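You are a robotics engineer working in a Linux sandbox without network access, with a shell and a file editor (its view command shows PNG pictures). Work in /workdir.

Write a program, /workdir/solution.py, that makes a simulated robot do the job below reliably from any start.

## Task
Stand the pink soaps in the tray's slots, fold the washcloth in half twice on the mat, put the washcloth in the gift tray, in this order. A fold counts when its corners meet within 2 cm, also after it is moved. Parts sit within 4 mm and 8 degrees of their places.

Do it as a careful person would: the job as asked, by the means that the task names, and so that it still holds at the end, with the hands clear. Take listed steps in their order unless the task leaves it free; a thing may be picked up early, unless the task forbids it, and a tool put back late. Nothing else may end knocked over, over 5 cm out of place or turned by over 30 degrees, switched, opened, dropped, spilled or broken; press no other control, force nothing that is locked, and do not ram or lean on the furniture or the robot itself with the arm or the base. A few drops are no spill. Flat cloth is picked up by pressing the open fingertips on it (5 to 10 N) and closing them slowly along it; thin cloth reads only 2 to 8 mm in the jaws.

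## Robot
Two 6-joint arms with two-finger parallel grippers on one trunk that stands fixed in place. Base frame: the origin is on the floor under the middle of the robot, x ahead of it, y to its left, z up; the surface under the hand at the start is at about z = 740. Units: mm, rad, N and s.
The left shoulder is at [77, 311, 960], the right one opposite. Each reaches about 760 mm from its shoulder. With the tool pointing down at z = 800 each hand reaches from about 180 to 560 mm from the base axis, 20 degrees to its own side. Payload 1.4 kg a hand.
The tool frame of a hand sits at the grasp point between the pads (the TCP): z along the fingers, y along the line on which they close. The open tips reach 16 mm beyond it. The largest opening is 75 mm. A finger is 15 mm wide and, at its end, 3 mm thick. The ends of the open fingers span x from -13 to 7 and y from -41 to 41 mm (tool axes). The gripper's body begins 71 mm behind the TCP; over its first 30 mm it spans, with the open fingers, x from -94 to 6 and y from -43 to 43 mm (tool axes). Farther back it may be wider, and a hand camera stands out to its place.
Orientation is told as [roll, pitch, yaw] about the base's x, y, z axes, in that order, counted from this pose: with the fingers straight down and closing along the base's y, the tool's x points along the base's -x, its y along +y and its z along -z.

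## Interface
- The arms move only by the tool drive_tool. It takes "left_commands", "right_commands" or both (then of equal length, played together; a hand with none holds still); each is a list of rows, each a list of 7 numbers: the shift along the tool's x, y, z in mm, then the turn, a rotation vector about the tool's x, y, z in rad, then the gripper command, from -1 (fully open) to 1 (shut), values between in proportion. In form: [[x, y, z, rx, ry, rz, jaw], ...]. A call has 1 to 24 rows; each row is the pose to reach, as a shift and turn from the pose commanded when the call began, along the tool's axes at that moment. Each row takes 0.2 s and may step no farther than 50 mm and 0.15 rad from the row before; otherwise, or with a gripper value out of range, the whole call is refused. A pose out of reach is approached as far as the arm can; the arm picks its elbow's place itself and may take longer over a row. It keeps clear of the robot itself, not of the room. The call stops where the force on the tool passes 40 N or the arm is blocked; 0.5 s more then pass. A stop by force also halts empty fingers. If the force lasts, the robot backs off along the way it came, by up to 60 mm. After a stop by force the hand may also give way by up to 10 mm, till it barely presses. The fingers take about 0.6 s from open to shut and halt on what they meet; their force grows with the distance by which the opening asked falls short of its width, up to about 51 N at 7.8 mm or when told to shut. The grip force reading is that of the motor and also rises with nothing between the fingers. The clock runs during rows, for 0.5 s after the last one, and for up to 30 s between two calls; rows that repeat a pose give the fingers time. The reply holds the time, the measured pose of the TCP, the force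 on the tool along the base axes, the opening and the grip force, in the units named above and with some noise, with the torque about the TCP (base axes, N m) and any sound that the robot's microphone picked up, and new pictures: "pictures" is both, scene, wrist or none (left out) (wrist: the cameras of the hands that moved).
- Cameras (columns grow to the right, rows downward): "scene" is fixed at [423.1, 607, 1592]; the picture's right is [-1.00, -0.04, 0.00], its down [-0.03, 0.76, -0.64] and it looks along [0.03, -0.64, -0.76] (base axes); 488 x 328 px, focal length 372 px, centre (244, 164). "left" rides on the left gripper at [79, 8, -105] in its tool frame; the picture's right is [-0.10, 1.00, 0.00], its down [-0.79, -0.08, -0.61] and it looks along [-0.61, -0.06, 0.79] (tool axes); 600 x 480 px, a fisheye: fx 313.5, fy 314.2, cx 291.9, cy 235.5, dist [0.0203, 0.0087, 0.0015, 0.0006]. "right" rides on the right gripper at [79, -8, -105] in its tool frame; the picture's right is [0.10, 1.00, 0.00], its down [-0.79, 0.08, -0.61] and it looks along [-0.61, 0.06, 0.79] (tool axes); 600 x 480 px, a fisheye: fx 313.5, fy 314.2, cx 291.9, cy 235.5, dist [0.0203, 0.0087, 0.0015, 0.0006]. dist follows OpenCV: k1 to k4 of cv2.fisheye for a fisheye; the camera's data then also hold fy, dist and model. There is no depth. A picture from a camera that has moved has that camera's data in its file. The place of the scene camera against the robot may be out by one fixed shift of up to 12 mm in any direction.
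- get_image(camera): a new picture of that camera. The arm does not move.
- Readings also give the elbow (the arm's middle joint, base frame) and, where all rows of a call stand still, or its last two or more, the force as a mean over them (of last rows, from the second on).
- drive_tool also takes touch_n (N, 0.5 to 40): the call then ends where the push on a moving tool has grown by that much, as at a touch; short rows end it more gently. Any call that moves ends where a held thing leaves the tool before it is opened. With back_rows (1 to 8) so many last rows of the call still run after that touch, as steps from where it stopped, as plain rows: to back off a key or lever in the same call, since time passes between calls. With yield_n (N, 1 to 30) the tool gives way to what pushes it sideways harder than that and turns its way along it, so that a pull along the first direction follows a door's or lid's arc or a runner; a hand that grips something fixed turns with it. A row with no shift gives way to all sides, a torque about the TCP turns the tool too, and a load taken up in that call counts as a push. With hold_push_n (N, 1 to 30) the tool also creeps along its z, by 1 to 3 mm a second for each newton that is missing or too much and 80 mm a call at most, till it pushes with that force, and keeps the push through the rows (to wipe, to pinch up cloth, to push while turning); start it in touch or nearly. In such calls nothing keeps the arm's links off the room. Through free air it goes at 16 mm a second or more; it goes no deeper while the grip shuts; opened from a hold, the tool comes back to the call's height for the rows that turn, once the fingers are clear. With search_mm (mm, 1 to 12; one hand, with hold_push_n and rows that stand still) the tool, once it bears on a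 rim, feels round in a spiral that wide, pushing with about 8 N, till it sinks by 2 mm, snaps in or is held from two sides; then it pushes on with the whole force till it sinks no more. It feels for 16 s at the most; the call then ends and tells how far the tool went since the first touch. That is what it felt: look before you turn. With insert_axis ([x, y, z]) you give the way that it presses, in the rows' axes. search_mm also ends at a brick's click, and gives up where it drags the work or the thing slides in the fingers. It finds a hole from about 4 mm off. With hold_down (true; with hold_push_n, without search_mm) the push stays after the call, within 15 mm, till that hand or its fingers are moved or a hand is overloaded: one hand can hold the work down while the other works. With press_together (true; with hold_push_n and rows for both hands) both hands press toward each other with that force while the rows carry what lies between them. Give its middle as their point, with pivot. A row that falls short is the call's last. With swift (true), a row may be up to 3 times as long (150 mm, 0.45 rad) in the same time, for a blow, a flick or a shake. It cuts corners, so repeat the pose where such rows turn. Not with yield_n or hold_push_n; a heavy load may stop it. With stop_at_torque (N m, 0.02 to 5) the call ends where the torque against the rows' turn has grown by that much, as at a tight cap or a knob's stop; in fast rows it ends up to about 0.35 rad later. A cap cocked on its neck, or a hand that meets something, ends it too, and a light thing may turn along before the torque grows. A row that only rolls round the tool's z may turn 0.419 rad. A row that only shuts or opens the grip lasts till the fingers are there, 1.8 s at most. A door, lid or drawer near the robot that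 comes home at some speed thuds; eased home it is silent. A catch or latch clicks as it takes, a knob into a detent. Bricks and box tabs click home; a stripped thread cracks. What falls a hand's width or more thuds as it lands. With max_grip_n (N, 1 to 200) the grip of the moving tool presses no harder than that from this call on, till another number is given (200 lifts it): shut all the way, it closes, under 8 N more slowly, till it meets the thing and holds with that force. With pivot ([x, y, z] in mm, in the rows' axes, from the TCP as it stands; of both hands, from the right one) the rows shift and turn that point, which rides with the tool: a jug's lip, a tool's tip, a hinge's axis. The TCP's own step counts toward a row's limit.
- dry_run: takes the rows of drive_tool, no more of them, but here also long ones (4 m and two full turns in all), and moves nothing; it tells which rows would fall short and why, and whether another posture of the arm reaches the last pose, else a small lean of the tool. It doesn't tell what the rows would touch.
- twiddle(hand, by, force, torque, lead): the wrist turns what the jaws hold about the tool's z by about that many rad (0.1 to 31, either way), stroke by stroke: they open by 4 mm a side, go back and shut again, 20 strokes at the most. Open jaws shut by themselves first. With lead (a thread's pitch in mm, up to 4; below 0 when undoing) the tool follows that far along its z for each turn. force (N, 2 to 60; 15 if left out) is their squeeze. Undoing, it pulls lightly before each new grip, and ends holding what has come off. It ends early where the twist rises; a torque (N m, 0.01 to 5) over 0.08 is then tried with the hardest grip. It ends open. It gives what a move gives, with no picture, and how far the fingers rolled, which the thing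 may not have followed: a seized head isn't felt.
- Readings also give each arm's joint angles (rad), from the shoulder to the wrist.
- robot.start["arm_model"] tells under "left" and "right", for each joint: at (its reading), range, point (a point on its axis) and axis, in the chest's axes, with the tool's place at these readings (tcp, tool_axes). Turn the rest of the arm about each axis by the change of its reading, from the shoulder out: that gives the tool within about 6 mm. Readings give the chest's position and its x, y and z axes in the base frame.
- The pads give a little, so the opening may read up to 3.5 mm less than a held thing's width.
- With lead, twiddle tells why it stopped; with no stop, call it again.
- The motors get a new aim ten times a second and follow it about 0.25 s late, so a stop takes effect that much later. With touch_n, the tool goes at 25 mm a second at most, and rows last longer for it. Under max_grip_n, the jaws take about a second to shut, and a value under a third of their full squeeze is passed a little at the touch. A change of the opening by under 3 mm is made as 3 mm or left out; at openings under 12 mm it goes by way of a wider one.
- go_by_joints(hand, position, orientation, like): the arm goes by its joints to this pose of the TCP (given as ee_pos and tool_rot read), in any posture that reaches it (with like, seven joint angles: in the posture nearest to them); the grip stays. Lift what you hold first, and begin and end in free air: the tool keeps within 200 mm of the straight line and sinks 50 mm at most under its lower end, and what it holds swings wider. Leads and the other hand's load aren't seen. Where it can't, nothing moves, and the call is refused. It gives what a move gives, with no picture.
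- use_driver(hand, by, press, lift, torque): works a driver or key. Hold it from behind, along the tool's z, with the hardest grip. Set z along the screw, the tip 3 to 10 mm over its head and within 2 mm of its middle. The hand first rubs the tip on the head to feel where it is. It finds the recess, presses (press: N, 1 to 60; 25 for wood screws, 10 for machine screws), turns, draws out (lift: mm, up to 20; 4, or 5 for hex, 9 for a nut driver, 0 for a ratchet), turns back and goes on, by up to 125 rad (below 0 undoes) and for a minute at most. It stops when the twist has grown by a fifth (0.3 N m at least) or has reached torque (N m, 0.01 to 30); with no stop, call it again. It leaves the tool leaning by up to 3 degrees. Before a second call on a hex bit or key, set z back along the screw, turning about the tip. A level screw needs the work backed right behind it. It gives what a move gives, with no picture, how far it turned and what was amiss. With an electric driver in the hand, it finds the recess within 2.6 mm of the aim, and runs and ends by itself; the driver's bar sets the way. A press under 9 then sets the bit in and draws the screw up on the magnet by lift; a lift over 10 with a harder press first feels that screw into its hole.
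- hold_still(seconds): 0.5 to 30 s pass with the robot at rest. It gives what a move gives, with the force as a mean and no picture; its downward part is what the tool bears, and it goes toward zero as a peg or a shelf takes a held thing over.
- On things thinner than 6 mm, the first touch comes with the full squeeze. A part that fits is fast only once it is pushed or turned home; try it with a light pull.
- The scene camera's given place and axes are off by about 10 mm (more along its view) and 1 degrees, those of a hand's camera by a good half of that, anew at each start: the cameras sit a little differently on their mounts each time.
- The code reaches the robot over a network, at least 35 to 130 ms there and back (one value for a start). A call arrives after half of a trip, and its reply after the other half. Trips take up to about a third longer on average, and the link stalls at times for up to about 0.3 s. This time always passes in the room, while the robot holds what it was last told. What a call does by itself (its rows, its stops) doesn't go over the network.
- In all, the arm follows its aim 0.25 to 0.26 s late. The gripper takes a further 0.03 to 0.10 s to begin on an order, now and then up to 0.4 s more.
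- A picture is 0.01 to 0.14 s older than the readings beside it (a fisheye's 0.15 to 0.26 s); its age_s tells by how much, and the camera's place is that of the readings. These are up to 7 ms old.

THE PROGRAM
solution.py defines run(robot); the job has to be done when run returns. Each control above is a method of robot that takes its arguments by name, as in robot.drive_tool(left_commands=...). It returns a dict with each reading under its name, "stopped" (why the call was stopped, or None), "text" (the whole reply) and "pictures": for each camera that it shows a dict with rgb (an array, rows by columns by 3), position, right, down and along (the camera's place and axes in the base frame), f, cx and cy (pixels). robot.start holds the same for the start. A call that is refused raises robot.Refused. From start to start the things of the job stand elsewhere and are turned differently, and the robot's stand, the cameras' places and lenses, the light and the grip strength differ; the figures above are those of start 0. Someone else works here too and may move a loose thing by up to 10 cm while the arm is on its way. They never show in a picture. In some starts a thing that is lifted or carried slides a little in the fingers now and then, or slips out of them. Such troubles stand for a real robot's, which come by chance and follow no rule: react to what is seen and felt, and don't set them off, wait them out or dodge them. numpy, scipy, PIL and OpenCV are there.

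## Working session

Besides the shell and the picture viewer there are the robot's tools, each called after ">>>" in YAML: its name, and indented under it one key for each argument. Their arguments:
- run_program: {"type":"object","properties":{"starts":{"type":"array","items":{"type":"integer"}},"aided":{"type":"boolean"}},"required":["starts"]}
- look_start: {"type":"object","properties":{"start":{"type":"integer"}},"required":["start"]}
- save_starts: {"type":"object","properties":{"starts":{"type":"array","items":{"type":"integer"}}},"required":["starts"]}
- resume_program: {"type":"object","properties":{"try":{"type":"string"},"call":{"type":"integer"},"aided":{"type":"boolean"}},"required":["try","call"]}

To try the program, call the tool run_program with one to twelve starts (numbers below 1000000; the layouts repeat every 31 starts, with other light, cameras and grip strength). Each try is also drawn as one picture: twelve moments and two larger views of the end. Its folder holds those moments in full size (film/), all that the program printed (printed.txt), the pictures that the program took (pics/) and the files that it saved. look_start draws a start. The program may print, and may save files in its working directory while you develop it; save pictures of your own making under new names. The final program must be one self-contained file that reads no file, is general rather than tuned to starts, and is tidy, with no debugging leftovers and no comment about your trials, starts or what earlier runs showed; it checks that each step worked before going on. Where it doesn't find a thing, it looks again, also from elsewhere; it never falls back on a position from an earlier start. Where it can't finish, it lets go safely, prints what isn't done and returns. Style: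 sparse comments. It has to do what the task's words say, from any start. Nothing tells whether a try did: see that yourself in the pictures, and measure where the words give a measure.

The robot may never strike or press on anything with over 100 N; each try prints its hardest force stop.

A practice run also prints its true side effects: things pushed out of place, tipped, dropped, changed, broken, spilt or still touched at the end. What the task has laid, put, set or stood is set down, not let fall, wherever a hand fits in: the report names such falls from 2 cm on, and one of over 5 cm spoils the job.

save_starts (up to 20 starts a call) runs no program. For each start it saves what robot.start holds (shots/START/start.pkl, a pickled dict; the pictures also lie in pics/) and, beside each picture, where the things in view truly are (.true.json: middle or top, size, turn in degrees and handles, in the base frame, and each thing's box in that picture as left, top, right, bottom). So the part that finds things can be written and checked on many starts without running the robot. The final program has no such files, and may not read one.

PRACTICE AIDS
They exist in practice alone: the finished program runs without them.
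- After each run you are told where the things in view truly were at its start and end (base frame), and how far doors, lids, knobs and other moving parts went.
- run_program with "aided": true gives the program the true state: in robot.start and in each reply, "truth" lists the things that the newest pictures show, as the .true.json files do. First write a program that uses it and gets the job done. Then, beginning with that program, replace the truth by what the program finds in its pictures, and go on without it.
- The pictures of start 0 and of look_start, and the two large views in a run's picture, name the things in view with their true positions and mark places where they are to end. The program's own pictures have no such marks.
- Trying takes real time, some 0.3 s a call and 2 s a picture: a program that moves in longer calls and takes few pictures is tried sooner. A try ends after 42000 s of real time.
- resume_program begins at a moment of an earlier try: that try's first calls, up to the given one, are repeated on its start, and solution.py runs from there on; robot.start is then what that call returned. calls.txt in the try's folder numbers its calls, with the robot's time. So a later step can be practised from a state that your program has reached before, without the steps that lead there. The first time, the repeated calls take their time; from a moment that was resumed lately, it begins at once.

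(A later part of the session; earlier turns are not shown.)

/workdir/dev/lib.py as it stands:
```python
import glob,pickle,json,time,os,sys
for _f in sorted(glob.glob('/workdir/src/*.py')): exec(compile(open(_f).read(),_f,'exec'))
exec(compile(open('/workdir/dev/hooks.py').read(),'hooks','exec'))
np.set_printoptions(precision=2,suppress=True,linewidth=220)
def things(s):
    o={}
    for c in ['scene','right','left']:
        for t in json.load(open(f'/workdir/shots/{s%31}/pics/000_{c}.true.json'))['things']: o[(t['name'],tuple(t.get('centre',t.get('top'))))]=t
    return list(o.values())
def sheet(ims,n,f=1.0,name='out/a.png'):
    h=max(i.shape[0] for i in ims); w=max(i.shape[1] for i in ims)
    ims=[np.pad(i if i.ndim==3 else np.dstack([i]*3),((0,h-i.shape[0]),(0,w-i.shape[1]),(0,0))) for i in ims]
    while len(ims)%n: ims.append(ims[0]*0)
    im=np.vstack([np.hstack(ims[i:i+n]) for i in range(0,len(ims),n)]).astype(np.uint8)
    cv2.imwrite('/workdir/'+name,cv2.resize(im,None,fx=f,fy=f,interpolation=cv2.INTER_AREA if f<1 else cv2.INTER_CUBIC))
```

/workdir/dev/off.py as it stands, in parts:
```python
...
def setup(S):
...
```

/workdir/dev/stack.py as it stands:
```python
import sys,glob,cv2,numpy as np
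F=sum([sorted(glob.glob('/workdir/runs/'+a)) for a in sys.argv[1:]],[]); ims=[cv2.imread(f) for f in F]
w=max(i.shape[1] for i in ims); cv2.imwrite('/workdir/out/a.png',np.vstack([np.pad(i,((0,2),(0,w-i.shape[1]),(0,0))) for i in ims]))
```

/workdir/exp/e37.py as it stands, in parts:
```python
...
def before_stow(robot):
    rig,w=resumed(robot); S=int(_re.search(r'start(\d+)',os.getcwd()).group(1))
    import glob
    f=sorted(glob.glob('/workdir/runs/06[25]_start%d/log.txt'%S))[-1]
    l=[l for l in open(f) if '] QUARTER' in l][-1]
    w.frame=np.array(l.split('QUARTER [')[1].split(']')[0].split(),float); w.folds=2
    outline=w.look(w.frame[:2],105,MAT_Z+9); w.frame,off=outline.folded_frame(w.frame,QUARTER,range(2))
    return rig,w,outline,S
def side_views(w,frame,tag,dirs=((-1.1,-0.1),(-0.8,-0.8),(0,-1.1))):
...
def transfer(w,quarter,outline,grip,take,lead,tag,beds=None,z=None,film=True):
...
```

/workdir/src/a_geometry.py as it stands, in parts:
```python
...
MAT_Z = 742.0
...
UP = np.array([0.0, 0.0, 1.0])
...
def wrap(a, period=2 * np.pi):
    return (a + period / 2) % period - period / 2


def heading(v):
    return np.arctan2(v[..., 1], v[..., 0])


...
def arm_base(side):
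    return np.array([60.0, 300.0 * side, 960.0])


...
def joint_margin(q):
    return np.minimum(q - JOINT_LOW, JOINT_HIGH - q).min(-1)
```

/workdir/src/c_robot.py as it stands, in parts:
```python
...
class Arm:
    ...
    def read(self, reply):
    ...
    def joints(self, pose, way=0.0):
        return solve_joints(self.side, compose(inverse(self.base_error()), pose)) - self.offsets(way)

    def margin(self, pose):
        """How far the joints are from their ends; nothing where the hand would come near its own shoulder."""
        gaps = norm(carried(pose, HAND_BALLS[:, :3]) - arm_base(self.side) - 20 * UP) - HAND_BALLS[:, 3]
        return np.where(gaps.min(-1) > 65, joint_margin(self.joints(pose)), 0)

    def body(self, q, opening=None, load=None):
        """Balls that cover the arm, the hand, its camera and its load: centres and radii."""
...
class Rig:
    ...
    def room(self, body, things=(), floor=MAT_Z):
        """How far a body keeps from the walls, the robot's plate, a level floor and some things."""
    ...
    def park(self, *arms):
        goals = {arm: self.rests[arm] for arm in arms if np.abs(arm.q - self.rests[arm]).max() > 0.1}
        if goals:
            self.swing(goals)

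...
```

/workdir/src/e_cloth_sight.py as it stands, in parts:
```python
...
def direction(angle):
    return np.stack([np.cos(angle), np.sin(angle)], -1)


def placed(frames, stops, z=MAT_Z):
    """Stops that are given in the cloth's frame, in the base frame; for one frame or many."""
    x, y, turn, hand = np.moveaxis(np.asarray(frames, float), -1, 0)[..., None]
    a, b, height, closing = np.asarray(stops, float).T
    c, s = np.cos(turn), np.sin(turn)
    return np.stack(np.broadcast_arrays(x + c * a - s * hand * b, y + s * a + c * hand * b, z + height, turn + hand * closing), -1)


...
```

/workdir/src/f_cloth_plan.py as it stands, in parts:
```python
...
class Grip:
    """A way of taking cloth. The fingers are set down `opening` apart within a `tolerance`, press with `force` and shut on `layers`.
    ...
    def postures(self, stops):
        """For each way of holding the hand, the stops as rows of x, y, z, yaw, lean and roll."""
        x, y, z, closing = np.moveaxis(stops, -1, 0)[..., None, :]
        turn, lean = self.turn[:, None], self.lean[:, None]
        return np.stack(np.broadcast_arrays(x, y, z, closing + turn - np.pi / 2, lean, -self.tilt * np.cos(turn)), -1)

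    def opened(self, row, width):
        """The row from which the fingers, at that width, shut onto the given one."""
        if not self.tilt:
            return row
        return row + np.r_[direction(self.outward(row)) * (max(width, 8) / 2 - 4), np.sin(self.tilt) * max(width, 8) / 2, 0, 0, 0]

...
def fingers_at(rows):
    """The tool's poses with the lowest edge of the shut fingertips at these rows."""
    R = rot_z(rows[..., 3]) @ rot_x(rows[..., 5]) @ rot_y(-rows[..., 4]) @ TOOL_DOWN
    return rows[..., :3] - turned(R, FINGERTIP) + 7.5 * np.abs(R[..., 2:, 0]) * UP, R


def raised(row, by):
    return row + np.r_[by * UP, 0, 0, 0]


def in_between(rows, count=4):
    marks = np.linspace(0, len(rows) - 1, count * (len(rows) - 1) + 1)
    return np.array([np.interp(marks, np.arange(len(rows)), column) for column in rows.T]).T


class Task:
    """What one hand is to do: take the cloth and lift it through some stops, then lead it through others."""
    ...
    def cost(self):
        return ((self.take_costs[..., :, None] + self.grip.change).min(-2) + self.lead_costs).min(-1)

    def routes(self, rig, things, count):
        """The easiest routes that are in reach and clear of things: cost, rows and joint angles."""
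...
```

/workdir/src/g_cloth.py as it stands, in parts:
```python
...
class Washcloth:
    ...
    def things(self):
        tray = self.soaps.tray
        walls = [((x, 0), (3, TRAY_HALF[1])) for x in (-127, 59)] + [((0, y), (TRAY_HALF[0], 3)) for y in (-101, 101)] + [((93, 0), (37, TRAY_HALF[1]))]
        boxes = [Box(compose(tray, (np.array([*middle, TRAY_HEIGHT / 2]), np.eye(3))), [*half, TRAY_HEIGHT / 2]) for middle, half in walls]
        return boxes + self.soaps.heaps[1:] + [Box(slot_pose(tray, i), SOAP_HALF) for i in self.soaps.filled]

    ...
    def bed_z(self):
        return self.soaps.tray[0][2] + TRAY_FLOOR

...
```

>>> resume_program:
  try: "065_start43"
  call: 535
  aided: true

```text
start 43: the program ran to its end; ended at 992 s after 18 calls; force stops 0; side effects: none; picture: runs/067_start43/film.png
truly, at the start (base frame, mm): gift tray middle [486.0, -245.0, 756.0], turned -56.0 degrees; guest soap middle [476.0, 224.0, 767.0], turned -62.0 degrees; guest soap middle [287.0, 260.0, 767.0], turned -153.0 degrees; guest soap middle [384.0, 237.0, 767.0], turned 102.0 degrees; guest soap middle [602.0, 255.0, 767.0], turned -176.0 degrees; washcloth middle [353.0, 13.0, 761.0], its own corners [[392.0, 31.0, 745.0], [428.0, -75.0, 745.0], [241.0, 7.0, 744.0], [354.0, 163.0, 746.0]], 37% lying open; mat top [438.0, 10.0, 742.0], turned -90.0 degrees; gift tray top [468.0, -217.0, 747.0], turned -56.0 degrees; banded soap bar middle [398.0, 320.0, 755.0], turned -4.0 degrees; brown mailer right inner wall middle [397.0, 413.0, 741.0], turned to -0.0 degrees (shut 90.0, open 0.0); brown mailer right wall top middle [397.0, 443.0, 741.0], turned to -0.0 degrees (shut 90.0, open 0.0); brown mailer right front ear middle [320.0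, 483.0, 741.0], turned to -0.0 degrees (shut 90.0, open 0.0); brown mailer right outer wall middle [397.0, 474.0, 741.0], turned to -0.0 degrees (shut 90.0, open 0.0); brown mailer right back ear middle [475.0, 483.0, 741.0], turned to 0.0 degrees (shut 90.0, open 0.0)
truly, at the end (base frame, mm): gift tray middle [486.0, -245.0, 757.0], turned -56.0 degrees; guest soap middle [559.0, -310.0, 772.0], turned -56.0 degrees; guest soap middle [517.0, -338.0, 772.0], turned 123.0 degrees; guest soap middle [601.0, -282.0, 772.0], turned -56.0 degrees; guest soap middle [475.0, -365.0, 772.0], turned -56.0 degrees; washcloth middle [362.0, -11.0, 754.0], its own corners [[279.0, -18.0, 768.0], [268.0, -20.0, 762.0], [268.0, -19.0, 754.0], [275.0, -15.0, 745.0]], 26% lying open; mat top [438.0, 10.0, 742.0], turned -90.0 degrees; gift tray top [467.0, -217.0, 747.0], turned -56.0 degrees; brown mailer right front ear middle [320.0, 483.0, 741.0], turned to -0.0 degrees (shut 90.0, open 0.0); banded soap bar middle [398.0, 320.0, 755.0], turned -4.0 degrees; brown mailer right inner wall middle [397.0, 413.0, 741.0], turned to -0.0 degrees (shut 90.0, open 0.0); brown mailer right wall top middle [397.0, 443.0, 741.0], turned to -0.0 degrees (shut 90.0, open 0.0); brown mailer right outer wall middle [397.0, 474.0, 741.0], turned to -0.0 degrees (shut 90.0, open 0.0); brown mailer front wall middle [319.0, 590.0, 741.0], turned to 0.0 degrees (shut 90.0, open 0.0); brown mailer right back ear middle [475.0, 483.0, 741.0], turned to 0.0 degrees (shut 90.0, open 0.0); brown mailer middle [397.0, 590.0, 741.0], turned -90.0 degrees
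truly, parts that move: brown mailer right inner wall turns from 90 (shut) to 0 (open) degrees: -0 at the start, -0 to -0 on the way, -0 at the end; brown mailer right wall top turns from 90 (shut) to 0 (open) degrees: -0 at the start, -0 to -0 on the way, -0 at the end; brown mailer right front ear turns from 90 (shut) to 0 (open) degrees: -0 at the start, -0 to -0 on the way, -0 at the end; brown mailer right outer wall turns from 90 (shut) to 0 (open) degrees: -0 at the start, -0 to -0 on the way, -0 at the end; brown mailer right back ear turns from 90 (shut) to 0 (open) degrees: 0 at the start, 0 to 0 on the way, 0 at the end; brown mailer front wall turns from 90 (shut) to 0 (open) degrees: 0 at the start, 0 to 0 on the way, 0 at the end
```

```bash
cd /workdir; awk '/VARIANT|NO PLAN/{f=1} f' runs/067_start43/log.txt | cut -c1-160; python3 dev/stack.py '067_start43/*film_*.jpg' '067_start43/*side*.jpg'
```

```text
[11 980s] NO PLAN V2
```

View /workdir/out/a.png

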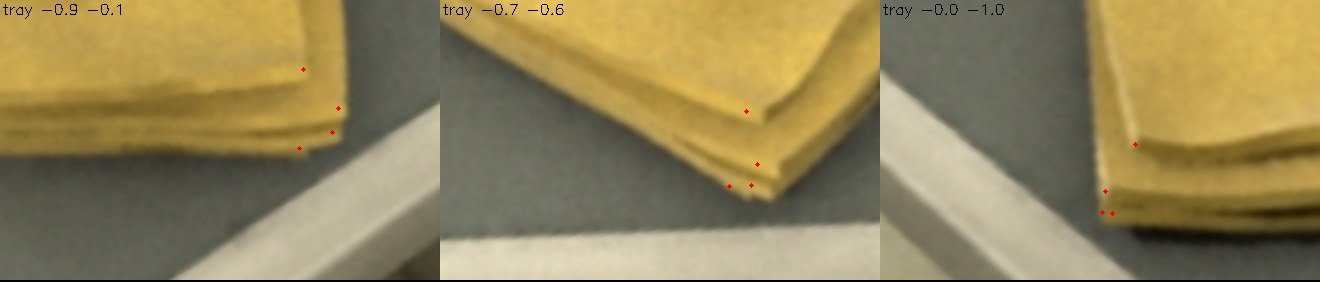

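```bash
cd /workdir && cat dev/off.py; cat > dev/t69.py <<'EOF'
exec(open('/workdir/dev/off.py').read())
rig,w=setup(12)[:2] if isinstance(setup(12),tuple) else (None,None)
print(type(rig),type(w))
EOF
python3 dev/t69.py
```

```text
exec(open('/workdir/dev/lib.py').read())
class Rb:
    def __init__(s,S): s.start=pickle.load(open(f'/workdir/shots/{S}/start.pkl','rb'))
    def get_image(s,camera): return {'stopped':None,'text':'','pictures':s.start['pictures']}
def setup(S):
    rig=Rig(Rb(S)); T=things(S)
    mat=[t for t in T if t['name']=='mat'][0]; tray=[t for t in T if t['name']=='gift tray' and 'centre' in t][0]
    c=np.array(mat['top'],float); yaw=heading(c)+wrap(np.radians(mat['yaw'])-heading(c),np.pi/2)
    rig.mat=(at_height(c,MAT_Z),rot_z(yaw))
    soaps=Soaps(rig); soaps.tray=(at_height(tray['centre'],TABLE_Z),rot_z(np.radians(tray['yaw']))); soaps.filled=[0,1,2,3]
    bar=[t for t in T if 'banded' in t['name']]
    soaps.heaps=[None]+[Box((np.array(b['centre'],float),rot_z(np.radians(b['yaw']))),np.array(b['size'])/2) for b in bar[:1]]
    for a in rig.arms: a.q=a.goal=rig.rests[a]
    cloth=[t for t in T if t['name']=='washcloth'][0]
    return rig,Washcloth(rig,soaps),cloth,T
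<class '__main__.Rig'> <class '__main__.Washcloth'>
```

```bash
cd /workdir && cat > dev/t69.py <<'EOF'
exec(open('/workdir/dev/off.py').read())
rig,w,_,_=setup(12); P=np.pi/2
quarter=np.array([361.61,-8.63,5.55,1.]); arm=rig.right
G=Grip(58,8,0.22,4,8,release=50)
take=[(0,y,h,P) for y,h in ((29,0),(22,50),(0,185))]
lead=[(0,y,h,P) for y,h in ((-65,180),(-55,125),(-28,85),(12,48),(36,22),(36,8))]
beds,askew=w.beds(1); z=w.bed_z()
for bed in beds[::3]:
    t=Task(arm,G,placed(quarter,take),placed(bed,lead,z)); print(bed,t.cost(),t.take_costs.round(1),t.lead_costs.round(1),len(t.routes(rig,w.things(),1)),len(t.routes(rig,[],1)))
EOF
python3 dev/t69.py
```

```text
[ 467.99 -216.81   -0.98    1.  ] inf [inf inf inf inf inf inf inf inf inf inf inf inf inf inf inf inf inf inf] [inf inf inf 1.  0.8 0.5 0.4 0.3 0.4 0.5 0.8 1.1 inf inf inf inf inf inf] 0 0
[ 467.99 -216.81    0.59    1.  ] inf [inf inf inf inf inf inf inf inf inf inf inf inf inf inf inf inf inf inf] [inf inf 0.8 0.  0.1 0.1 0.2 0.3 0.4 inf inf inf inf inf inf inf inf inf] 0 0
[ 467.99 -216.81    2.16    1.  ] inf [inf inf inf inf inf inf inf inf inf inf inf inf inf inf inf inf inf inf] [0.2 0.5 0.8 inf inf inf inf inf inf inf 0.7 0.  0.  0.1 0.1 0.2 0.3 0.4] 0 0
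[ 467.99 -216.81    3.74    1.  ] inf [inf inf inf inf inf inf inf inf inf inf inf inf inf inf inf inf inf inf] [inf inf inf inf inf inf inf inf inf inf inf inf 0.2 0.1 0.1 0.2 0.3 0.4] 0 0
```

```bash
cd /workdir && cat >> dev/t69.py <<'EOF'
for y,h in ((29,0),(22,50),(10,100),(0,140),(0,185),(-40,140),(-40,185)):
    rows=G.postures(placed(quarter,[(0,y,h,P)]))
    print(y,h,[a.margin(fingers_at(rows)).max().round(2) for a in rig.arms])
EOF
python3 dev/t69.py | tail -7
```

```text
29 0 [np.float64(1.24), np.float64(0.28)]
22 50 [np.float64(1.09), np.float64(0.19)]
10 100 [np.float64(1.13), np.float64(0.09)]
0 140 [np.float64(1.08), np.float64(-0.01)]
0 185 [np.float64(1.1), np.float64(-0.19)]
-40 140 [np.float64(1.1), np.float64(0.13)]
-40 185 [np.float64(1.1), np.float64(-0.03)]
```

```bash
cd /workdir && cat >> exp/e37.py <<'EOF'
class Level(Grip):
    def postures(self,stops):
        rows=Grip.postures(self,stops).copy(); rows[...,5]*=np.clip((MAT_Z+150-rows[...,2])/100,0,1); return rows
EOF
cat exp/e37.py > exp/e37a.py; cat >> exp/e37a.py <<'EOF'
def run(robot):
    rig,w,outline,S=before_stow(robot); P=np.pi/2
    G=Level(58,8,0.22,4,8,release=50)
    take=[(0,y,h,P) for y,h in ((29,0),(22,50),(-15,165))]
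    lead=[(0,y,h,P) for y,h in ((-65,170),(-55,125),(-28,85),(12,48),(36,22),(36,8))]
    transfer(w,w.frame,outline,G,take,lead,'V2'); side_views(w,w.frame,'tray')
    rig.park(*rig.arms)
EOF
cat > dev/t69.py <<'EOF'
exec(open('/workdir/dev/off.py').read()); exec(open('/workdir/exp/e37.py').read())
rig,w,_,_=setup(12); P=np.pi/2
quarter=np.array([361.61,-8.63,5.55,1.]); arm=rig.right
G=Level(58,8,0.22,4,8,release=50)
take=[(0,y,h,P) for y,h in ((29,0),(22,50),(-15,165))]
lead=[(0,y,h,P) for y,h in ((-65,170),(-55,125),(-28,85),(12,48),(36,22),(36,8))]
beds,askew=w.beds(1); z=w.bed_z()
for bed in beds[::3]:
    t=Task(arm,G,placed(quarter,take),placed(bed,lead,z)); print(bed,t.cost(),len(t.routes(rig,w.things(),1)),len(t.routes(rig,[],1)))
EOF
python3 dev/t69.py; python3 dev/build.py exp/e37a.py
```

```text
[ 467.99 -216.81   -0.98    1.  ] 0.8629661562289985 0 0
[ 467.99 -216.81    0.59    1.  ] 0.8629661562289985 0 0
[ 467.99 -216.81    2.16    1.  ] 1.5498803288201102 0 0
[ 467.99 -216.81    3.74    1.  ] 0.8401954043957982 0 0
```

```bash
cd /workdir && cat >> dev/t69.py <<'EOF'
t=Task(arm,G,placed(quarter,take),placed(beds[0],lead,z)); costs=t.take_costs[:,None]+G.change+t.lead_costs
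a,b=np.unravel_index(costs.argmin(),costs.shape); rows=np.vstack([t.take[a],t.lead[b]])
bearing=np.unwrap(heading(rows[:,:2]-arm_base(arm.side)[:2])); rows[:,3]=bearing+wrap(rows[:,3]-bearing)
print(rows.round(2)); start=G.opened(rows[0],G.opening)
q=arm.joints(fingers_at(np.vstack([raised(start,70),start,in_between(rows),raised(rows[-1],70)])))
print(joint_margin(q).round(2)); c,r=arm.body(q,G.opening)
print(rig.room((c+np.where(r>0,0,18)[:,None]*UP,r),w.things()).round(), rig.room((c,r),w.things(),floor=0).round())
EOF
python3 dev/t69.py | tail -16
```

```text
[ 467.99 -216.81   -0.98    1.  ] 0.8629661562289985 0 0
[ 467.99 -216.81    0.59    1.  ] 0.8629661562289985 0 0
[ 467.99 -216.81    2.16    1.  ] 1.5498803288201102 0 0
[ 467.99 -216.81    3.74    1.  ] 0.8401954043957982 0 0
[[ 381.02   12.92  742.     -0.73    0.35   -0.22]
 [ 376.33    7.72  792.     -0.73    0.35   -0.22]
 [ 351.57  -19.78  907.     -0.73    0.35   -0.  ]
 [ 414.1  -253.16  915.     -0.98    0.35   -0.  ]
 [ 422.39 -247.57  870.     -0.98    0.35   -0.05]
 [ 444.77 -232.47  830.     -0.98    0.35   -0.14]
 [ 477.94 -210.1   793.     -0.98    0.35   -0.22]
 [ 497.83 -196.68  767.     -0.98    0.35   -0.22]
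 [ 497.83 -196.68  753.     -0.98    0.35   -0.22]]
[-0.19  0.05  0.27  0.24  0.22  0.19  0.16  0.23  0.26  0.28  0.29  0.36  0.42  0.46  0.5   0.52  0.55  0.57  0.59  0.58  0.58  0.56  0.55  0.52  0.49  0.45  0.41  0.4   0.4   0.39  0.38  0.39  0.4   0.41  0.42  0.2 ]
[ 38.  18.  11.  24.  36.  49.  59.  70.  79.  86.  91.  96.  99. 100. 100.  99.  99.  98.  97.  95.  93.  90.  88.  84.  80.  72.  62.  56.  48.  40.  32.  31.  29.  26.  22.  64.] [ 38.  35.  51.  53.  55.  57.  59.  70.  79.  86.  91.  96.  99. 100. 100.  99.  99.  98.  97.  94.  87.  80.  75.  74.  75.  70.  58.  49.  41.  34.  25.  24.  23.  22.  20.  56.]
```

```bash
cd /workdir && cat > dev/t69.py <<'EOF'
exec(open('/workdir/dev/off.py').read()); exec(open('/workdir/exp/e37.py').read())
P=np.pi/2
for S,quarter in ((43,[361.61,-8.63,5.55,1.]),(60,[420.98,-52.9,0.3,1.]),(89,[388.5,-60.9,6.03,1.]),(57,[402.43,-5.44,5.54,1.]),(33,[453.37,-61.61,0.87,1.])):
    rig,w,_,_=setup(S%31); quarter=np.array(quarter); arm=rig.right
    G=Level(58,8,0.22,4,8,release=50); beds,askew=w.beds(1); z=w.bed_z()
    for tag,phi in (('end',P),('side',0),('corner',P/2)):
        u=direction(phi); k=1.3 if tag=='corner' else 1
        take=[(*(y*k*u),h,phi) for y,h in ((29,0),(22,50),(-15,165))]
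        lead=[(*(y*k*u),h,phi) for y,h in ((-65,170),(-55,125),(-28,85),(12,48),(36,22),(36,8))]
        T=[Task(arm,G,placed(quarter,take),placed(bed,lead,z)) for bed in beds[::3]]
        print(S,tag,[(float(t.cost().round(1)),len(t.routes(rig,w.things(),1))) for t in T])
EOF
python3 dev/t69.py
```

```text
43 end [(0.9, 0), (0.9, 0), (1.5, 0), (0.8, 0)]
43 side [(0.0, 1), (1.1, 1), (inf, 0), (0.6, 1)]
43 corner [(0.2, 1), (inf, 0), (2.0, 1), (0.1, 1)]
60 end [(0.0, 1), (0.0, 1), (0.8, 1), (inf, 0)]
60 side [(0.6, 0), (0.5, 0), (1.1, 0), (1.0, 0)]
60 corner [(1.1, 1), (0.3, 1), (0.3, 1), (1.5, 1)]
89 end [(0.0, 1), (0.7, 1), (inf, 0), (0.0, 1)]
89 side [(0.0, 1), (inf, 0), (0.9, 1), (0.0, 1)]
89 corner [(0.5, 0), (0.9, 0), (0.7, 0), (0.6, 0)]
57 end [(inf, 0), (inf, 0), (inf, 0), (inf, 0)]
57 side [(0.3, 1), (0.1, 1), (inf, 0), (inf, 0)]
57 corner [(0.1, 1), (inf, 0), (inf, 0), (inf, 0)]
33 end [(0.1, 1), (0.9, 1), (inf, 0), (0.6, 1)]
33 side [(1.4, 0), (0.9, 0), (1.2, 0), (1.9, 0)]
33 corner [(0.1, 1), (0.1, 1), (inf, 0), (inf, 0)]
```

```bash
cd /workdir && cat >> exp/e37.py <<'EOF'
def variant(w,outline,tag,phi,k=1,G=None,**kw):
    G=G or Level(58,8,0.22,4,8,release=50); u=direction(phi)
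    take=[(*((y+k)*u),h,phi) for y,h in ((29,0),(22,50),(-15,165))]
    lead=[(*((y+k)*u),h,phi) for y,h in ((-65,170),(-55,125),(-28,85),(12,48),(36,22),(36,8))]
    return transfer(w,w.frame,outline,G,take,lead,tag,**kw)
EOF
cat exp/e37.py > exp/e37a.py; cat >> exp/e37a.py <<'EOF'
def run(robot):
    rig,w,outline,S=before_stow(robot)
    variant(w,outline,'V3',0,0); side_views(w,w.frame,'tray',((-1.1,-0.1),(-0.8,-0.8),(0,-1.1)))
    rig.park(*rig.arms)
EOF
python3 dev/build.py exp/e37a.py; cat > dev/x.sh <<'EOF'
cd /workdir; awk '/VARIANT|NO PLAN/{f=1} f' runs/$1_*/log.txt | grep -v settle | cut -c1-150; python3 dev/stack.py "$1_*/*film_*.jpg" "$1_*/*side*.jpg"
EOF
chmod +x dev/x.sh
```

```text
(no output)
```

>>> resume_program:
  try: "065_start43"
  call: 535
  aided: true

```text
start 43: the program ran to its end; ended at 1020 s after 53 calls; force stops 0; side effects: none; picture: runs/068_start43/film.png
truly, at the start (base frame, mm): gift tray middle [486.0, -245.0, 756.0], turned -56.0 degrees; guest soap middle [476.0, 224.0, 767.0], turned -62.0 degrees; guest soap middle [287.0, 260.0, 767.0], turned -153.0 degrees; guest soap middle [384.0, 237.0, 767.0], turned 102.0 degrees; guest soap middle [602.0, 255.0, 767.0], turned -176.0 degrees; washcloth middle [353.0, 13.0, 761.0], its own corners [[392.0, 31.0, 745.0], [428.0, -75.0, 745.0], [241.0, 7.0, 744.0], [354.0, 163.0, 746.0]], 37% lying open; mat top [438.0, 10.0, 742.0], turned -90.0 degrees; gift tray top [468.0, -217.0, 747.0], turned -56.0 degrees; banded soap bar middle [398.0, 320.0, 755.0], turned -4.0 degrees; brown mailer right inner wall middle [397.0, 413.0, 741.0], turned to -0.0 degrees (shut 90.0, open 0.0); brown mailer right wall top middle [397.0, 443.0, 741.0],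 turned to -0.0 degrees (shut 90.0, open 0.0); brown mailer right front ear middle [320.0, 483.0, 741.0], turned to -0.0 degrees (shut 90.0, open 0.0); brown mailer right outer wall middle [397.0, 474.0, 741.0], turned to -0.0 degrees (shut 90.0, open 0.0); brown mailer right back ear middle [475.0, 483.0, 741.0], turned to 0.0 degrees (shut 90.0, open 0.0)
truly, at the end (base frame, mm): gift tray middle [486.0, -245.0, 757.0], turned -56.0 degrees; guest soap middle [559.0, -311.0, 772.0], turned -56.0 degrees; guest soap middle [518.0, -339.0, 772.0], turned 124.0 degrees; guest soap middle [601.0, -282.0, 772.0], turned -56.0 degrees; guest soap middle [475.0, -365.0, 772.0], turned -56.0 degrees; washcloth middle [465.0, -219.0, 761.0], its own corners [[382.0, -224.0, 778.0], [367.0, -217.0, 769.0], [373.0, -220.0, 750.0], [410.0, -220.0, 750.0]], 26% lying open; mat top [438.0, 10.0, 742.0], turned -90.0 degrees; gift tray top [467.0, -217.0, 747.0], turned -56.0 degrees; brown mailer right front ear middle [320.0, 483.0, 741.0], turned to -0.0 degrees (shut 90.0, open 0.0); banded soap bar middle [398.0, 320.0, 755.0], turned -4.0 degrees; brown mailer right inner wall middle [397.0, 413.0, 741.0], turned to -0.0 degrees (shut 90.0, open 0.0); brown mailer right wall top middle [397.0, 443.0, 741.0], turned to -0.0 degrees (shut 90.0, open 0.0); brown mailer right outer wall middle [397.0, 474.0, 741.0], turned to -0.0 degrees (shut 90.0, open 0.0); brown mailer front wall middle [319.0, 590.0, 741.0], turned to 0.0 degrees (shut 90.0, open 0.0); brown mailer right back ear middle [475.0, 483.0, 741.0], turned to 0.0 degrees (shut 90.0, open 0.0); brown mailer middle [397.0, 590.0, 741.0], turned -90.0 degrees
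truly, parts that move: brown mailer right inner wall turns from 90 (shut) to 0 (open) degrees: -0 at the start, -0 to -0 on the way, -0 at the end; brown mailer right wall top turns from 90 (shut) to 0 (open) degrees: -0 at the start, -0 to -0 on the way, -0 at the end; brown mailer right front ear turns from 90 (shut) to 0 (open) degrees: -0 at the start, -0 to -0 on the way, -0 at the end; brown mailer right outer wall turns from 90 (shut) to 0 (open) degrees: -0 at the start, -0 to -0 on the way, -0 at the end; brown mailer right back ear turns from 90 (shut) to 0 (open) degrees: 0 at the start, 0 to 0 on the way, 0 at the end; brown mailer front wall turns from 90 (shut) to 0 (open) degrees: 0 at the start, 0 to 0 on the way, 0 at the end
```

```bash
cd /workdir && dev/x.sh 068
```

```text
[11 980s] VARIANT V3
[12 980s] STOW C (-57,-65,26) (-63,-74,20) (-64,-73,12) (-62,-65,3) span 11
[17 987s] pressed [-1.4 -1.4  7.1  9.3]
[19 989s] shut (9.2, array([ 5.34, -1.93])) C (-49,-63,27) (-61,-74,23) (-63,-74,11) (-62,-65,3) span 17
[26 996s]   at [-67.  -1.] 174 C (-86,-75,97) (-74,-78,76) (-52,-64,61) (-35,-52,58) span 56
[29 998s]   at [-56.   0.] 132 C (-76,-73,55) (-63,-76,34) (-39,-60,18) (-22,-47,15) span 60
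[32 999s]   at [-27.   1.] 92 C (-71,-74,27) (-74,-79,13) (-34,-64,8) (-26,-51,8) span 55
[35 1001s]   at [15. -0.] 56 C (-62,-73,40) (-71,-80,25) (-34,-64,8) (-25,-52,8) span 54
[38 1002s]   at [39.  1.] 30 C (-40,-74,42) (-52,-82,37) (-32,-69,8) (-25,-52,8) span 40
[41 1003s]   at [41.  2.] 21 C (-37,-76,35) (-50,-86,27) (-45,-82,7) (-25,-52,7) span 42
[46 1008s] IN TRAY C (-43,-77,36) (-57,-86,27) (-52,-82,8) (-31,-52,8) span 43
```

View /workdir/out/a.png

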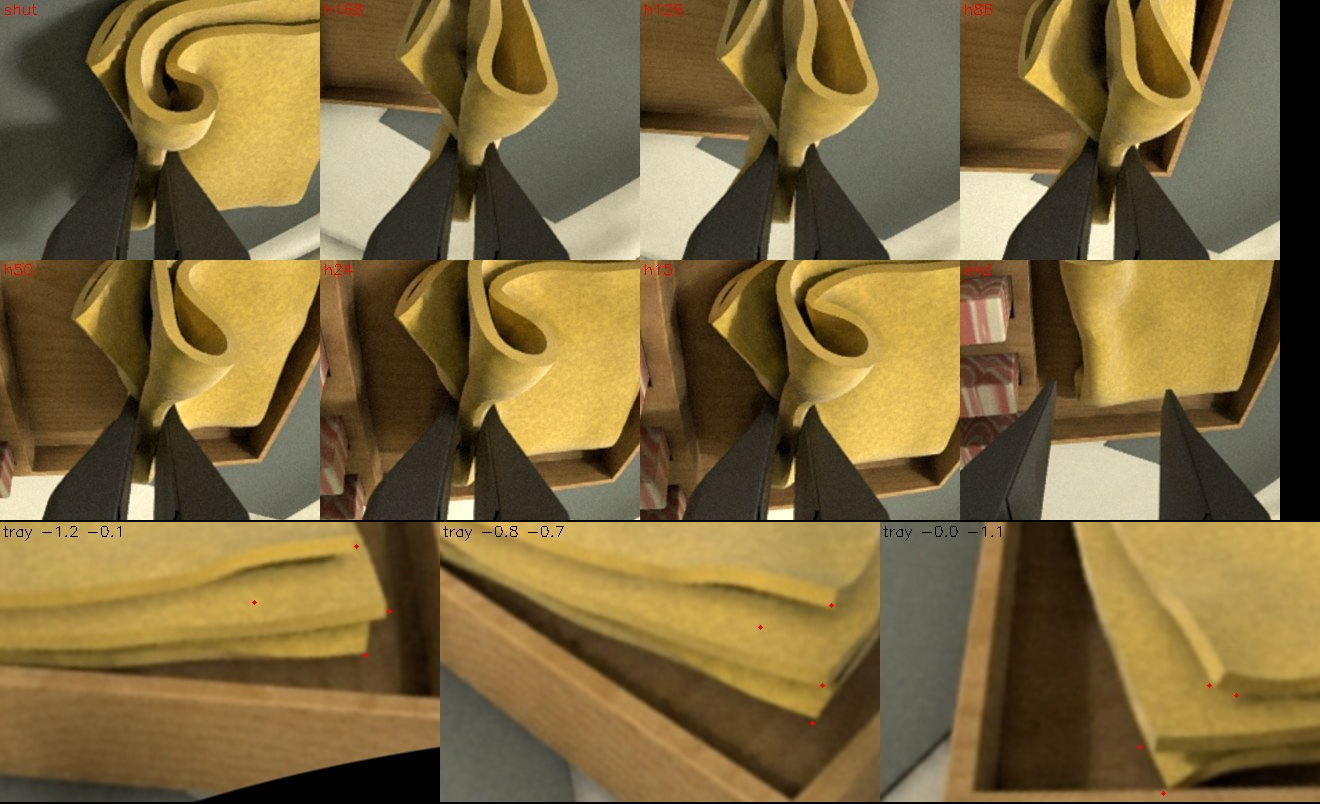

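```bash
cd /workdir
cat >> exp/e37.py <<'EOF'
def open_end(w,outline,tag,way,x=-28,y0=-12,G=None,**kw):
    G=G or Grip(75,9,0.2,4,8,release=75); P=-np.pi/2
    take=[(x,y0+y,h,P) for y,h in ((0,0),(6,50),(26,175))]
    return transfer(w,w.frame,outline,G,take,[(x+3,y,h,P) for y,h in way],tag,**kw)
EOF
cat exp/e37.py > exp/e37a.py; cat >> exp/e37a.py <<'EOF'
def run(robot):
    rig,w,outline,S=before_stow(robot)
    open_end(w,outline,'V0',((65,172),(55,105),(40,82),(25,60),(8,42),(-8,25),(-8,8))); side_views(w,w.frame,'tray',((-1.1,-0.1),))
    rig.park(*rig.arms)
EOF
python3 dev/build.py exp/e37a.py
```

```text
(no output)
```

>>> resume_program:
  try: "065_start43"
  call: 535
  aided: true

```text
start 43: the program ran to its end; ended at 1018 s after 52 calls; force stops 0; side effects: none; picture: runs/069_start43/film.png
truly, at the start (base frame, mm): gift tray middle [486.0, -245.0, 756.0], turned -56.0 degrees; guest soap middle [476.0, 224.0, 767.0], turned -62.0 degrees; guest soap middle [287.0, 260.0, 767.0], turned -153.0 degrees; guest soap middle [384.0, 237.0, 767.0], turned 102.0 degrees; guest soap middle [602.0, 255.0, 767.0], turned -176.0 degrees; washcloth middle [353.0, 13.0, 761.0], its own corners [[392.0, 31.0, 745.0], [428.0, -75.0, 745.0], [241.0, 7.0, 744.0], [354.0, 163.0, 746.0]], 37% lying open; mat top [438.0, 10.0, 742.0], turned -90.0 degrees; gift tray top [468.0, -217.0, 747.0], turned -56.0 degrees; banded soap bar middle [398.0, 320.0, 755.0], turned -4.0 degrees; brown mailer right inner wall middle [397.0, 413.0, 741.0], turned to -0.0 degrees (shut 90.0, open 0.0); brown mailer right wall top middle [397.0, 443.0, 741.0], turned to -0.0 degrees (shut 90.0, open 0.0); brown mailer right front ear middle [320.0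, 483.0, 741.0], turned to -0.0 degrees (shut 90.0, open 0.0); brown mailer right outer wall middle [397.0, 474.0, 741.0], turned to -0.0 degrees (shut 90.0, open 0.0); brown mailer right back ear middle [475.0, 483.0, 741.0], turned to 0.0 degrees (shut 90.0, open 0.0)
truly, at the end (base frame, mm): gift tray middle [486.0, -245.0, 757.0], turned -56.0 degrees; guest soap middle [559.0, -310.0, 772.0], turned -56.0 degrees; guest soap middle [517.0, -338.0, 772.0], turned 123.0 degrees; guest soap middle [601.0, -282.0, 772.0], turned -56.0 degrees; guest soap middle [475.0, -365.0, 772.0], turned -56.0 degrees; washcloth middle [472.0, -203.0, 761.0], its own corners [[388.0, -211.0, 780.0], [379.0, -217.0, 770.0], [380.0, -209.0, 761.0], [389.0, -202.0, 750.0]], 27% lying open; mat top [438.0, 10.0, 742.0], turned -90.0 degrees; gift tray top [467.0, -217.0, 747.0], turned -56.0 degrees; brown mailer right front ear middle [320.0, 483.0, 741.0], turned to -0.0 degrees (shut 90.0, open 0.0); banded soap bar middle [398.0, 320.0, 755.0], turned -4.0 degrees; brown mailer right inner wall middle [397.0, 413.0, 741.0], turned to -0.0 degrees (shut 90.0, open 0.0); brown mailer right wall top middle [397.0, 443.0, 741.0], turned to -0.0 degrees (shut 90.0, open 0.0); brown mailer right outer wall middle [397.0, 474.0, 741.0], turned to -0.0 degrees (shut 90.0, open 0.0); brown mailer front wall middle [319.0, 590.0, 741.0], turned to 0.0 degrees (shut 90.0, open 0.0); brown mailer right back ear middle [475.0, 483.0, 741.0], turned to 0.0 degrees (shut 90.0, open 0.0); brown mailer middle [397.0, 590.0, 741.0], turned -90.0 degrees
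truly, parts that move: brown mailer right inner wall turns from 90 (shut) to 0 (open) degrees: -0 at the start, -0 to -0 on the way, -0 at the end; brown mailer right wall top turns from 90 (shut) to 0 (open) degrees: -0 at the start, -0 to -0 on the way, -0 at the end; brown mailer right front ear turns from 90 (shut) to 0 (open) degrees: -0 at the start, -0 to -0 on the way, -0 at the end; brown mailer right outer wall turns from 90 (shut) to 0 (open) degrees: -0 at the start, -0 to -0 on the way, -0 at the end; brown mailer right back ear turns from 90 (shut) to 0 (open) degrees: 0 at the start, 0 to 0 on the way, 0 at the end; brown mailer front wall turns from 90 (shut) to 0 (open) degrees: 0 at the start, 0 to 0 on the way, 0 at the end
```

```bash
cd /workdir && dev/x.sh 069
```

```text
[11 980s] VARIANT V0
[12 980s] STOW C (-56,-65,26) (-63,-74,20) (-64,-73,12) (-61,-65,3) span 11
[17 988s] pressed [-2.8 -2.9  7.9 10.6]
[19 992s] shut (10.4, array([-6.02, -7.61])) C (-51,-24,59) (-50,-35,49) (-47,-39,28) (-53,-39,3) span 16
[26 999s]   at [-27.  61.] 179 C (-50,53,227) (-51,43,216) (-48,41,196) (-53,44,167) span 12
[29 1001s]   at [-27.  53.] 113 C (-51,45,161) (-51,35,150) (-48,34,130) (-53,37,102) span 11
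[32 1002s]   at [-28.  40.] 90 C (-52,31,137) (-52,21,126) (-49,18,105) (-54,22,77) span 13
[35 1004s]   at [-28.  24.] 67 C (-52,16,115) (-52,6,104) (-51,4,84) (-55,7,55) span 12
[38 1005s]   at [-28.   6.] 49 C (-52,-1,98) (-53,-12,86) (-50,-13,66) (-55,-10,38) span 13
[41 1006s]   at [-27.  -8.] 33 C (-52,-16,82) (-52,-25,70) (-50,-28,50) (-54,-25,22) span 12
[44 1007s]   at [-27.  -9.] 20 C (-52,-16,68) (-53,-26,57) (-50,-28,37) (-54,-25,8) span 12
[49 1012s] IN TRAY C (-51,-65,38) (-51,-76,28) (-57,-70,19) (-58,-59,8) span 18
```

View /workdir/out/a.png

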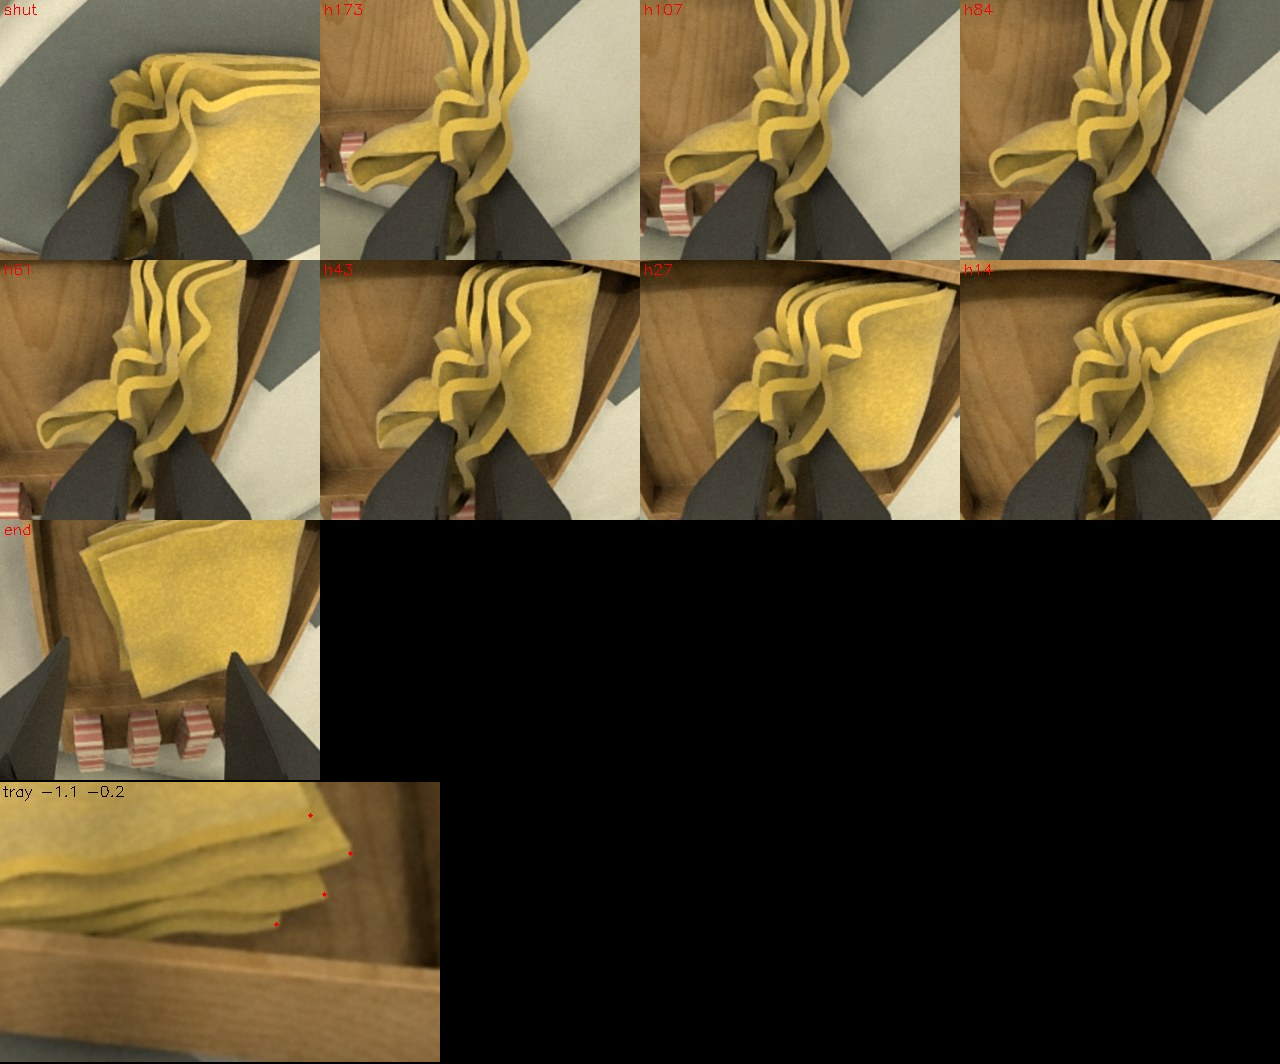

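```bash
cd /workdir && cat exp/e37.py > exp/e37a.py; cat >> exp/e37a.py <<'EOF'
def run(robot):
    rig,w,outline,S=before_stow(robot)
    open_end(w,outline,'V1',((105,172),(102,120),(85,95),(58,70),(22,45),(-18,24),(-18,8)),G=Grip(75,9,0.2,4,8,release=68)); side_views(w,w.frame,'tray',((-1.1,-0.1),))
    rig.park(*rig.arms)
EOF
python3 dev/build.py exp/e37a.py
```

```text
(no output)
```

>>> resume_program:
  try: "065_start43"
  call: 535
  aided: true

```text
start 43: the program ran to its end; ended at 1018 s after 52 calls; force stops 0; side effects: none; picture: runs/070_start43/film.png
truly, at the start (base frame, mm): gift tray middle [486.0, -245.0, 756.0], turned -56.0 degrees; guest soap middle [476.0, 224.0, 767.0], turned -62.0 degrees; guest soap middle [287.0, 260.0, 767.0], turned -153.0 degrees; guest soap middle [384.0, 237.0, 767.0], turned 102.0 degrees; guest soap middle [602.0, 255.0, 767.0], turned -176.0 degrees; washcloth middle [353.0, 13.0, 761.0], its own corners [[392.0, 31.0, 745.0], [428.0, -75.0, 745.0], [241.0, 7.0, 744.0], [354.0, 163.0, 746.0]], 37% lying open; mat top [438.0, 10.0, 742.0], turned -90.0 degrees; gift tray top [468.0, -217.0, 747.0], turned -56.0 degrees; banded soap bar middle [398.0, 320.0, 755.0], turned -4.0 degrees; brown mailer right inner wall middle [397.0, 413.0, 741.0], turned to -0.0 degrees (shut 90.0, open 0.0); brown mailer right wall top middle [397.0, 443.0, 741.0], turned to -0.0 degrees (shut 90.0, open 0.0); brown mailer right front ear middle [320.0, 483.0, 741.0], turned to -0.0 degrees (shut 90.0, open 0.0); brown mailer right outer wall middle [397.0, 474.0, 741.0], turned to -0.0 degrees (shut 90.0, open 0.0); brown mailer right back ear middle [475.0, 483.0, 741.0], turned to 0.0 degrees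 (shut 90.0, open 0.0)
truly, at the end (base frame, mm): gift tray middle [486.0, -245.0, 757.0], turned -56.0 degrees; guest soap middle [559.0, -310.0, 772.0], turned -56.0 degrees; guest soap middle [518.0, -339.0, 772.0], turned 124.0 degrees; guest soap middle [601.0, -282.0, 772.0], turned -56.0 degrees; guest soap middle [475.0, -365.0, 772.0], turned -56.0 degrees; washcloth middle [462.0, -214.0, 759.0], its own corners [[463.0, -303.0, 768.0], [466.0, -311.0, 754.0], [464.0, -305.0, 749.0], [448.0, -291.0, 749.0]], 27% lying open; mat top [438.0, 10.0, 742.0], turned -90.0 degrees; gift tray top [467.0, -217.0, 747.0], turned -56.0 degrees; brown mailer right front ear middle [320.0, 483.0, 741.0], turned to -0.0 degrees (shut 90.0, open 0.0); banded soap bar middle [398.0, 320.0, 755.0], turned -4.0 degrees; brown mailer right inner wall middle [397.0, 413.0, 741.0], turned to -0.0 degrees (shut 90.0, open 0.0); brown mailer right wall top middle [397.0, 443.0, 741.0], turned to -0.0 degrees (shut 90.0, open 0.0); brown mailer right outer wall middle [397.0, 474.0, 741.0], turned to -0.0 degrees (shut 90.0, open 0.0); brown mailer front wall middle [319.0, 590.0, 741.0], turned to 0.0 degrees (shut 90.0, open 0.0); brown mailer right back ear middle [475.0, 483.0, 741.0], turned to 0.0 degrees (shut 90.0, open 0.0); brown mailer middle [397.0, 590.0, 741.0], turned -90.0 degrees
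truly, parts that move: brown mailer right inner wall turns from 90 (shut) to 0 (open) degrees: -0 at the start, -0 to -0 on the way, -0 at the end; brown mailer right wall top turns from 90 (shut) to 0 (open) degrees: -0 at the start, -0 to -0 on the way, -0 at the end; brown mailer right front ear turns from 90 (shut) to 0 (open) degrees: -0 at the start, -0 to -0 on the way, -0 at the end; brown mailer right outer wall turns from 90 (shut) to 0 (open) degrees: -0 at the start, -0 to -0 on the way, -0 at the end; brown mailer right back ear turns from 90 (shut) to 0 (open) degrees: 0 at the start, 0 to 0 on the way, 0 at the end; brown mailer front wall turns from 90 (shut) to 0 (open) degrees: 0 at the start, 0 to 0 on the way, 0 at the end
```

```bash
cd /workdir && dev/x.sh 070
```

```text
[11 980s] VARIANT V1
[12 980s] STOW C (-56,-65,26) (-62,-74,20) (-63,-73,12) (-61,-65,3) span 11
[17 988s] pressed [-1.9 -2.5  7.7 11.1]
[19 992s] shut (10.7, array([-5.81, -6.72])) C (-55,-21,57) (-54,-38,35) (-54,-38,25) (-51,-40,4) span 19
[26 1000s]   at [-29. 104.] 178 C (-57,106,225) (-56,88,207) (-52,86,189) (-58,92,177) span 21
[29 1002s]   at [-26. 101.] 128 C (-55,103,176) (-54,85,157) (-49,83,139) (-55,89,128) span 21
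[32 1003s]   at [-27.  84.] 103 C (-55,87,151) (-54,69,132) (-51,66,114) (-55,72,102) span 21
[35 1004s]   at [-28.  58.] 77 C (-56,60,125) (-55,42,106) (-51,40,88) (-57,47,77) span 21
[38 1006s]   at [-29.  23.] 52 C (-57,26,99) (-56,8,81) (-52,6,63) (-57,12,51) span 21
[41 1007s]   at [-28. -16.] 32 C (-56,-13,79) (-55,-32,60) (-51,-33,42) (-56,-28,31) span 21
[44 1008s]   at [-25. -17.] 23 C (-54,-14,70) (-53,-32,52) (-49,-33,34) (-54,-28,22) span 20
[49 1013s] IN TRAY C (-54,-67,26) (-56,-76,12) (-54,-70,7) (-60,-49,7) span 27
```

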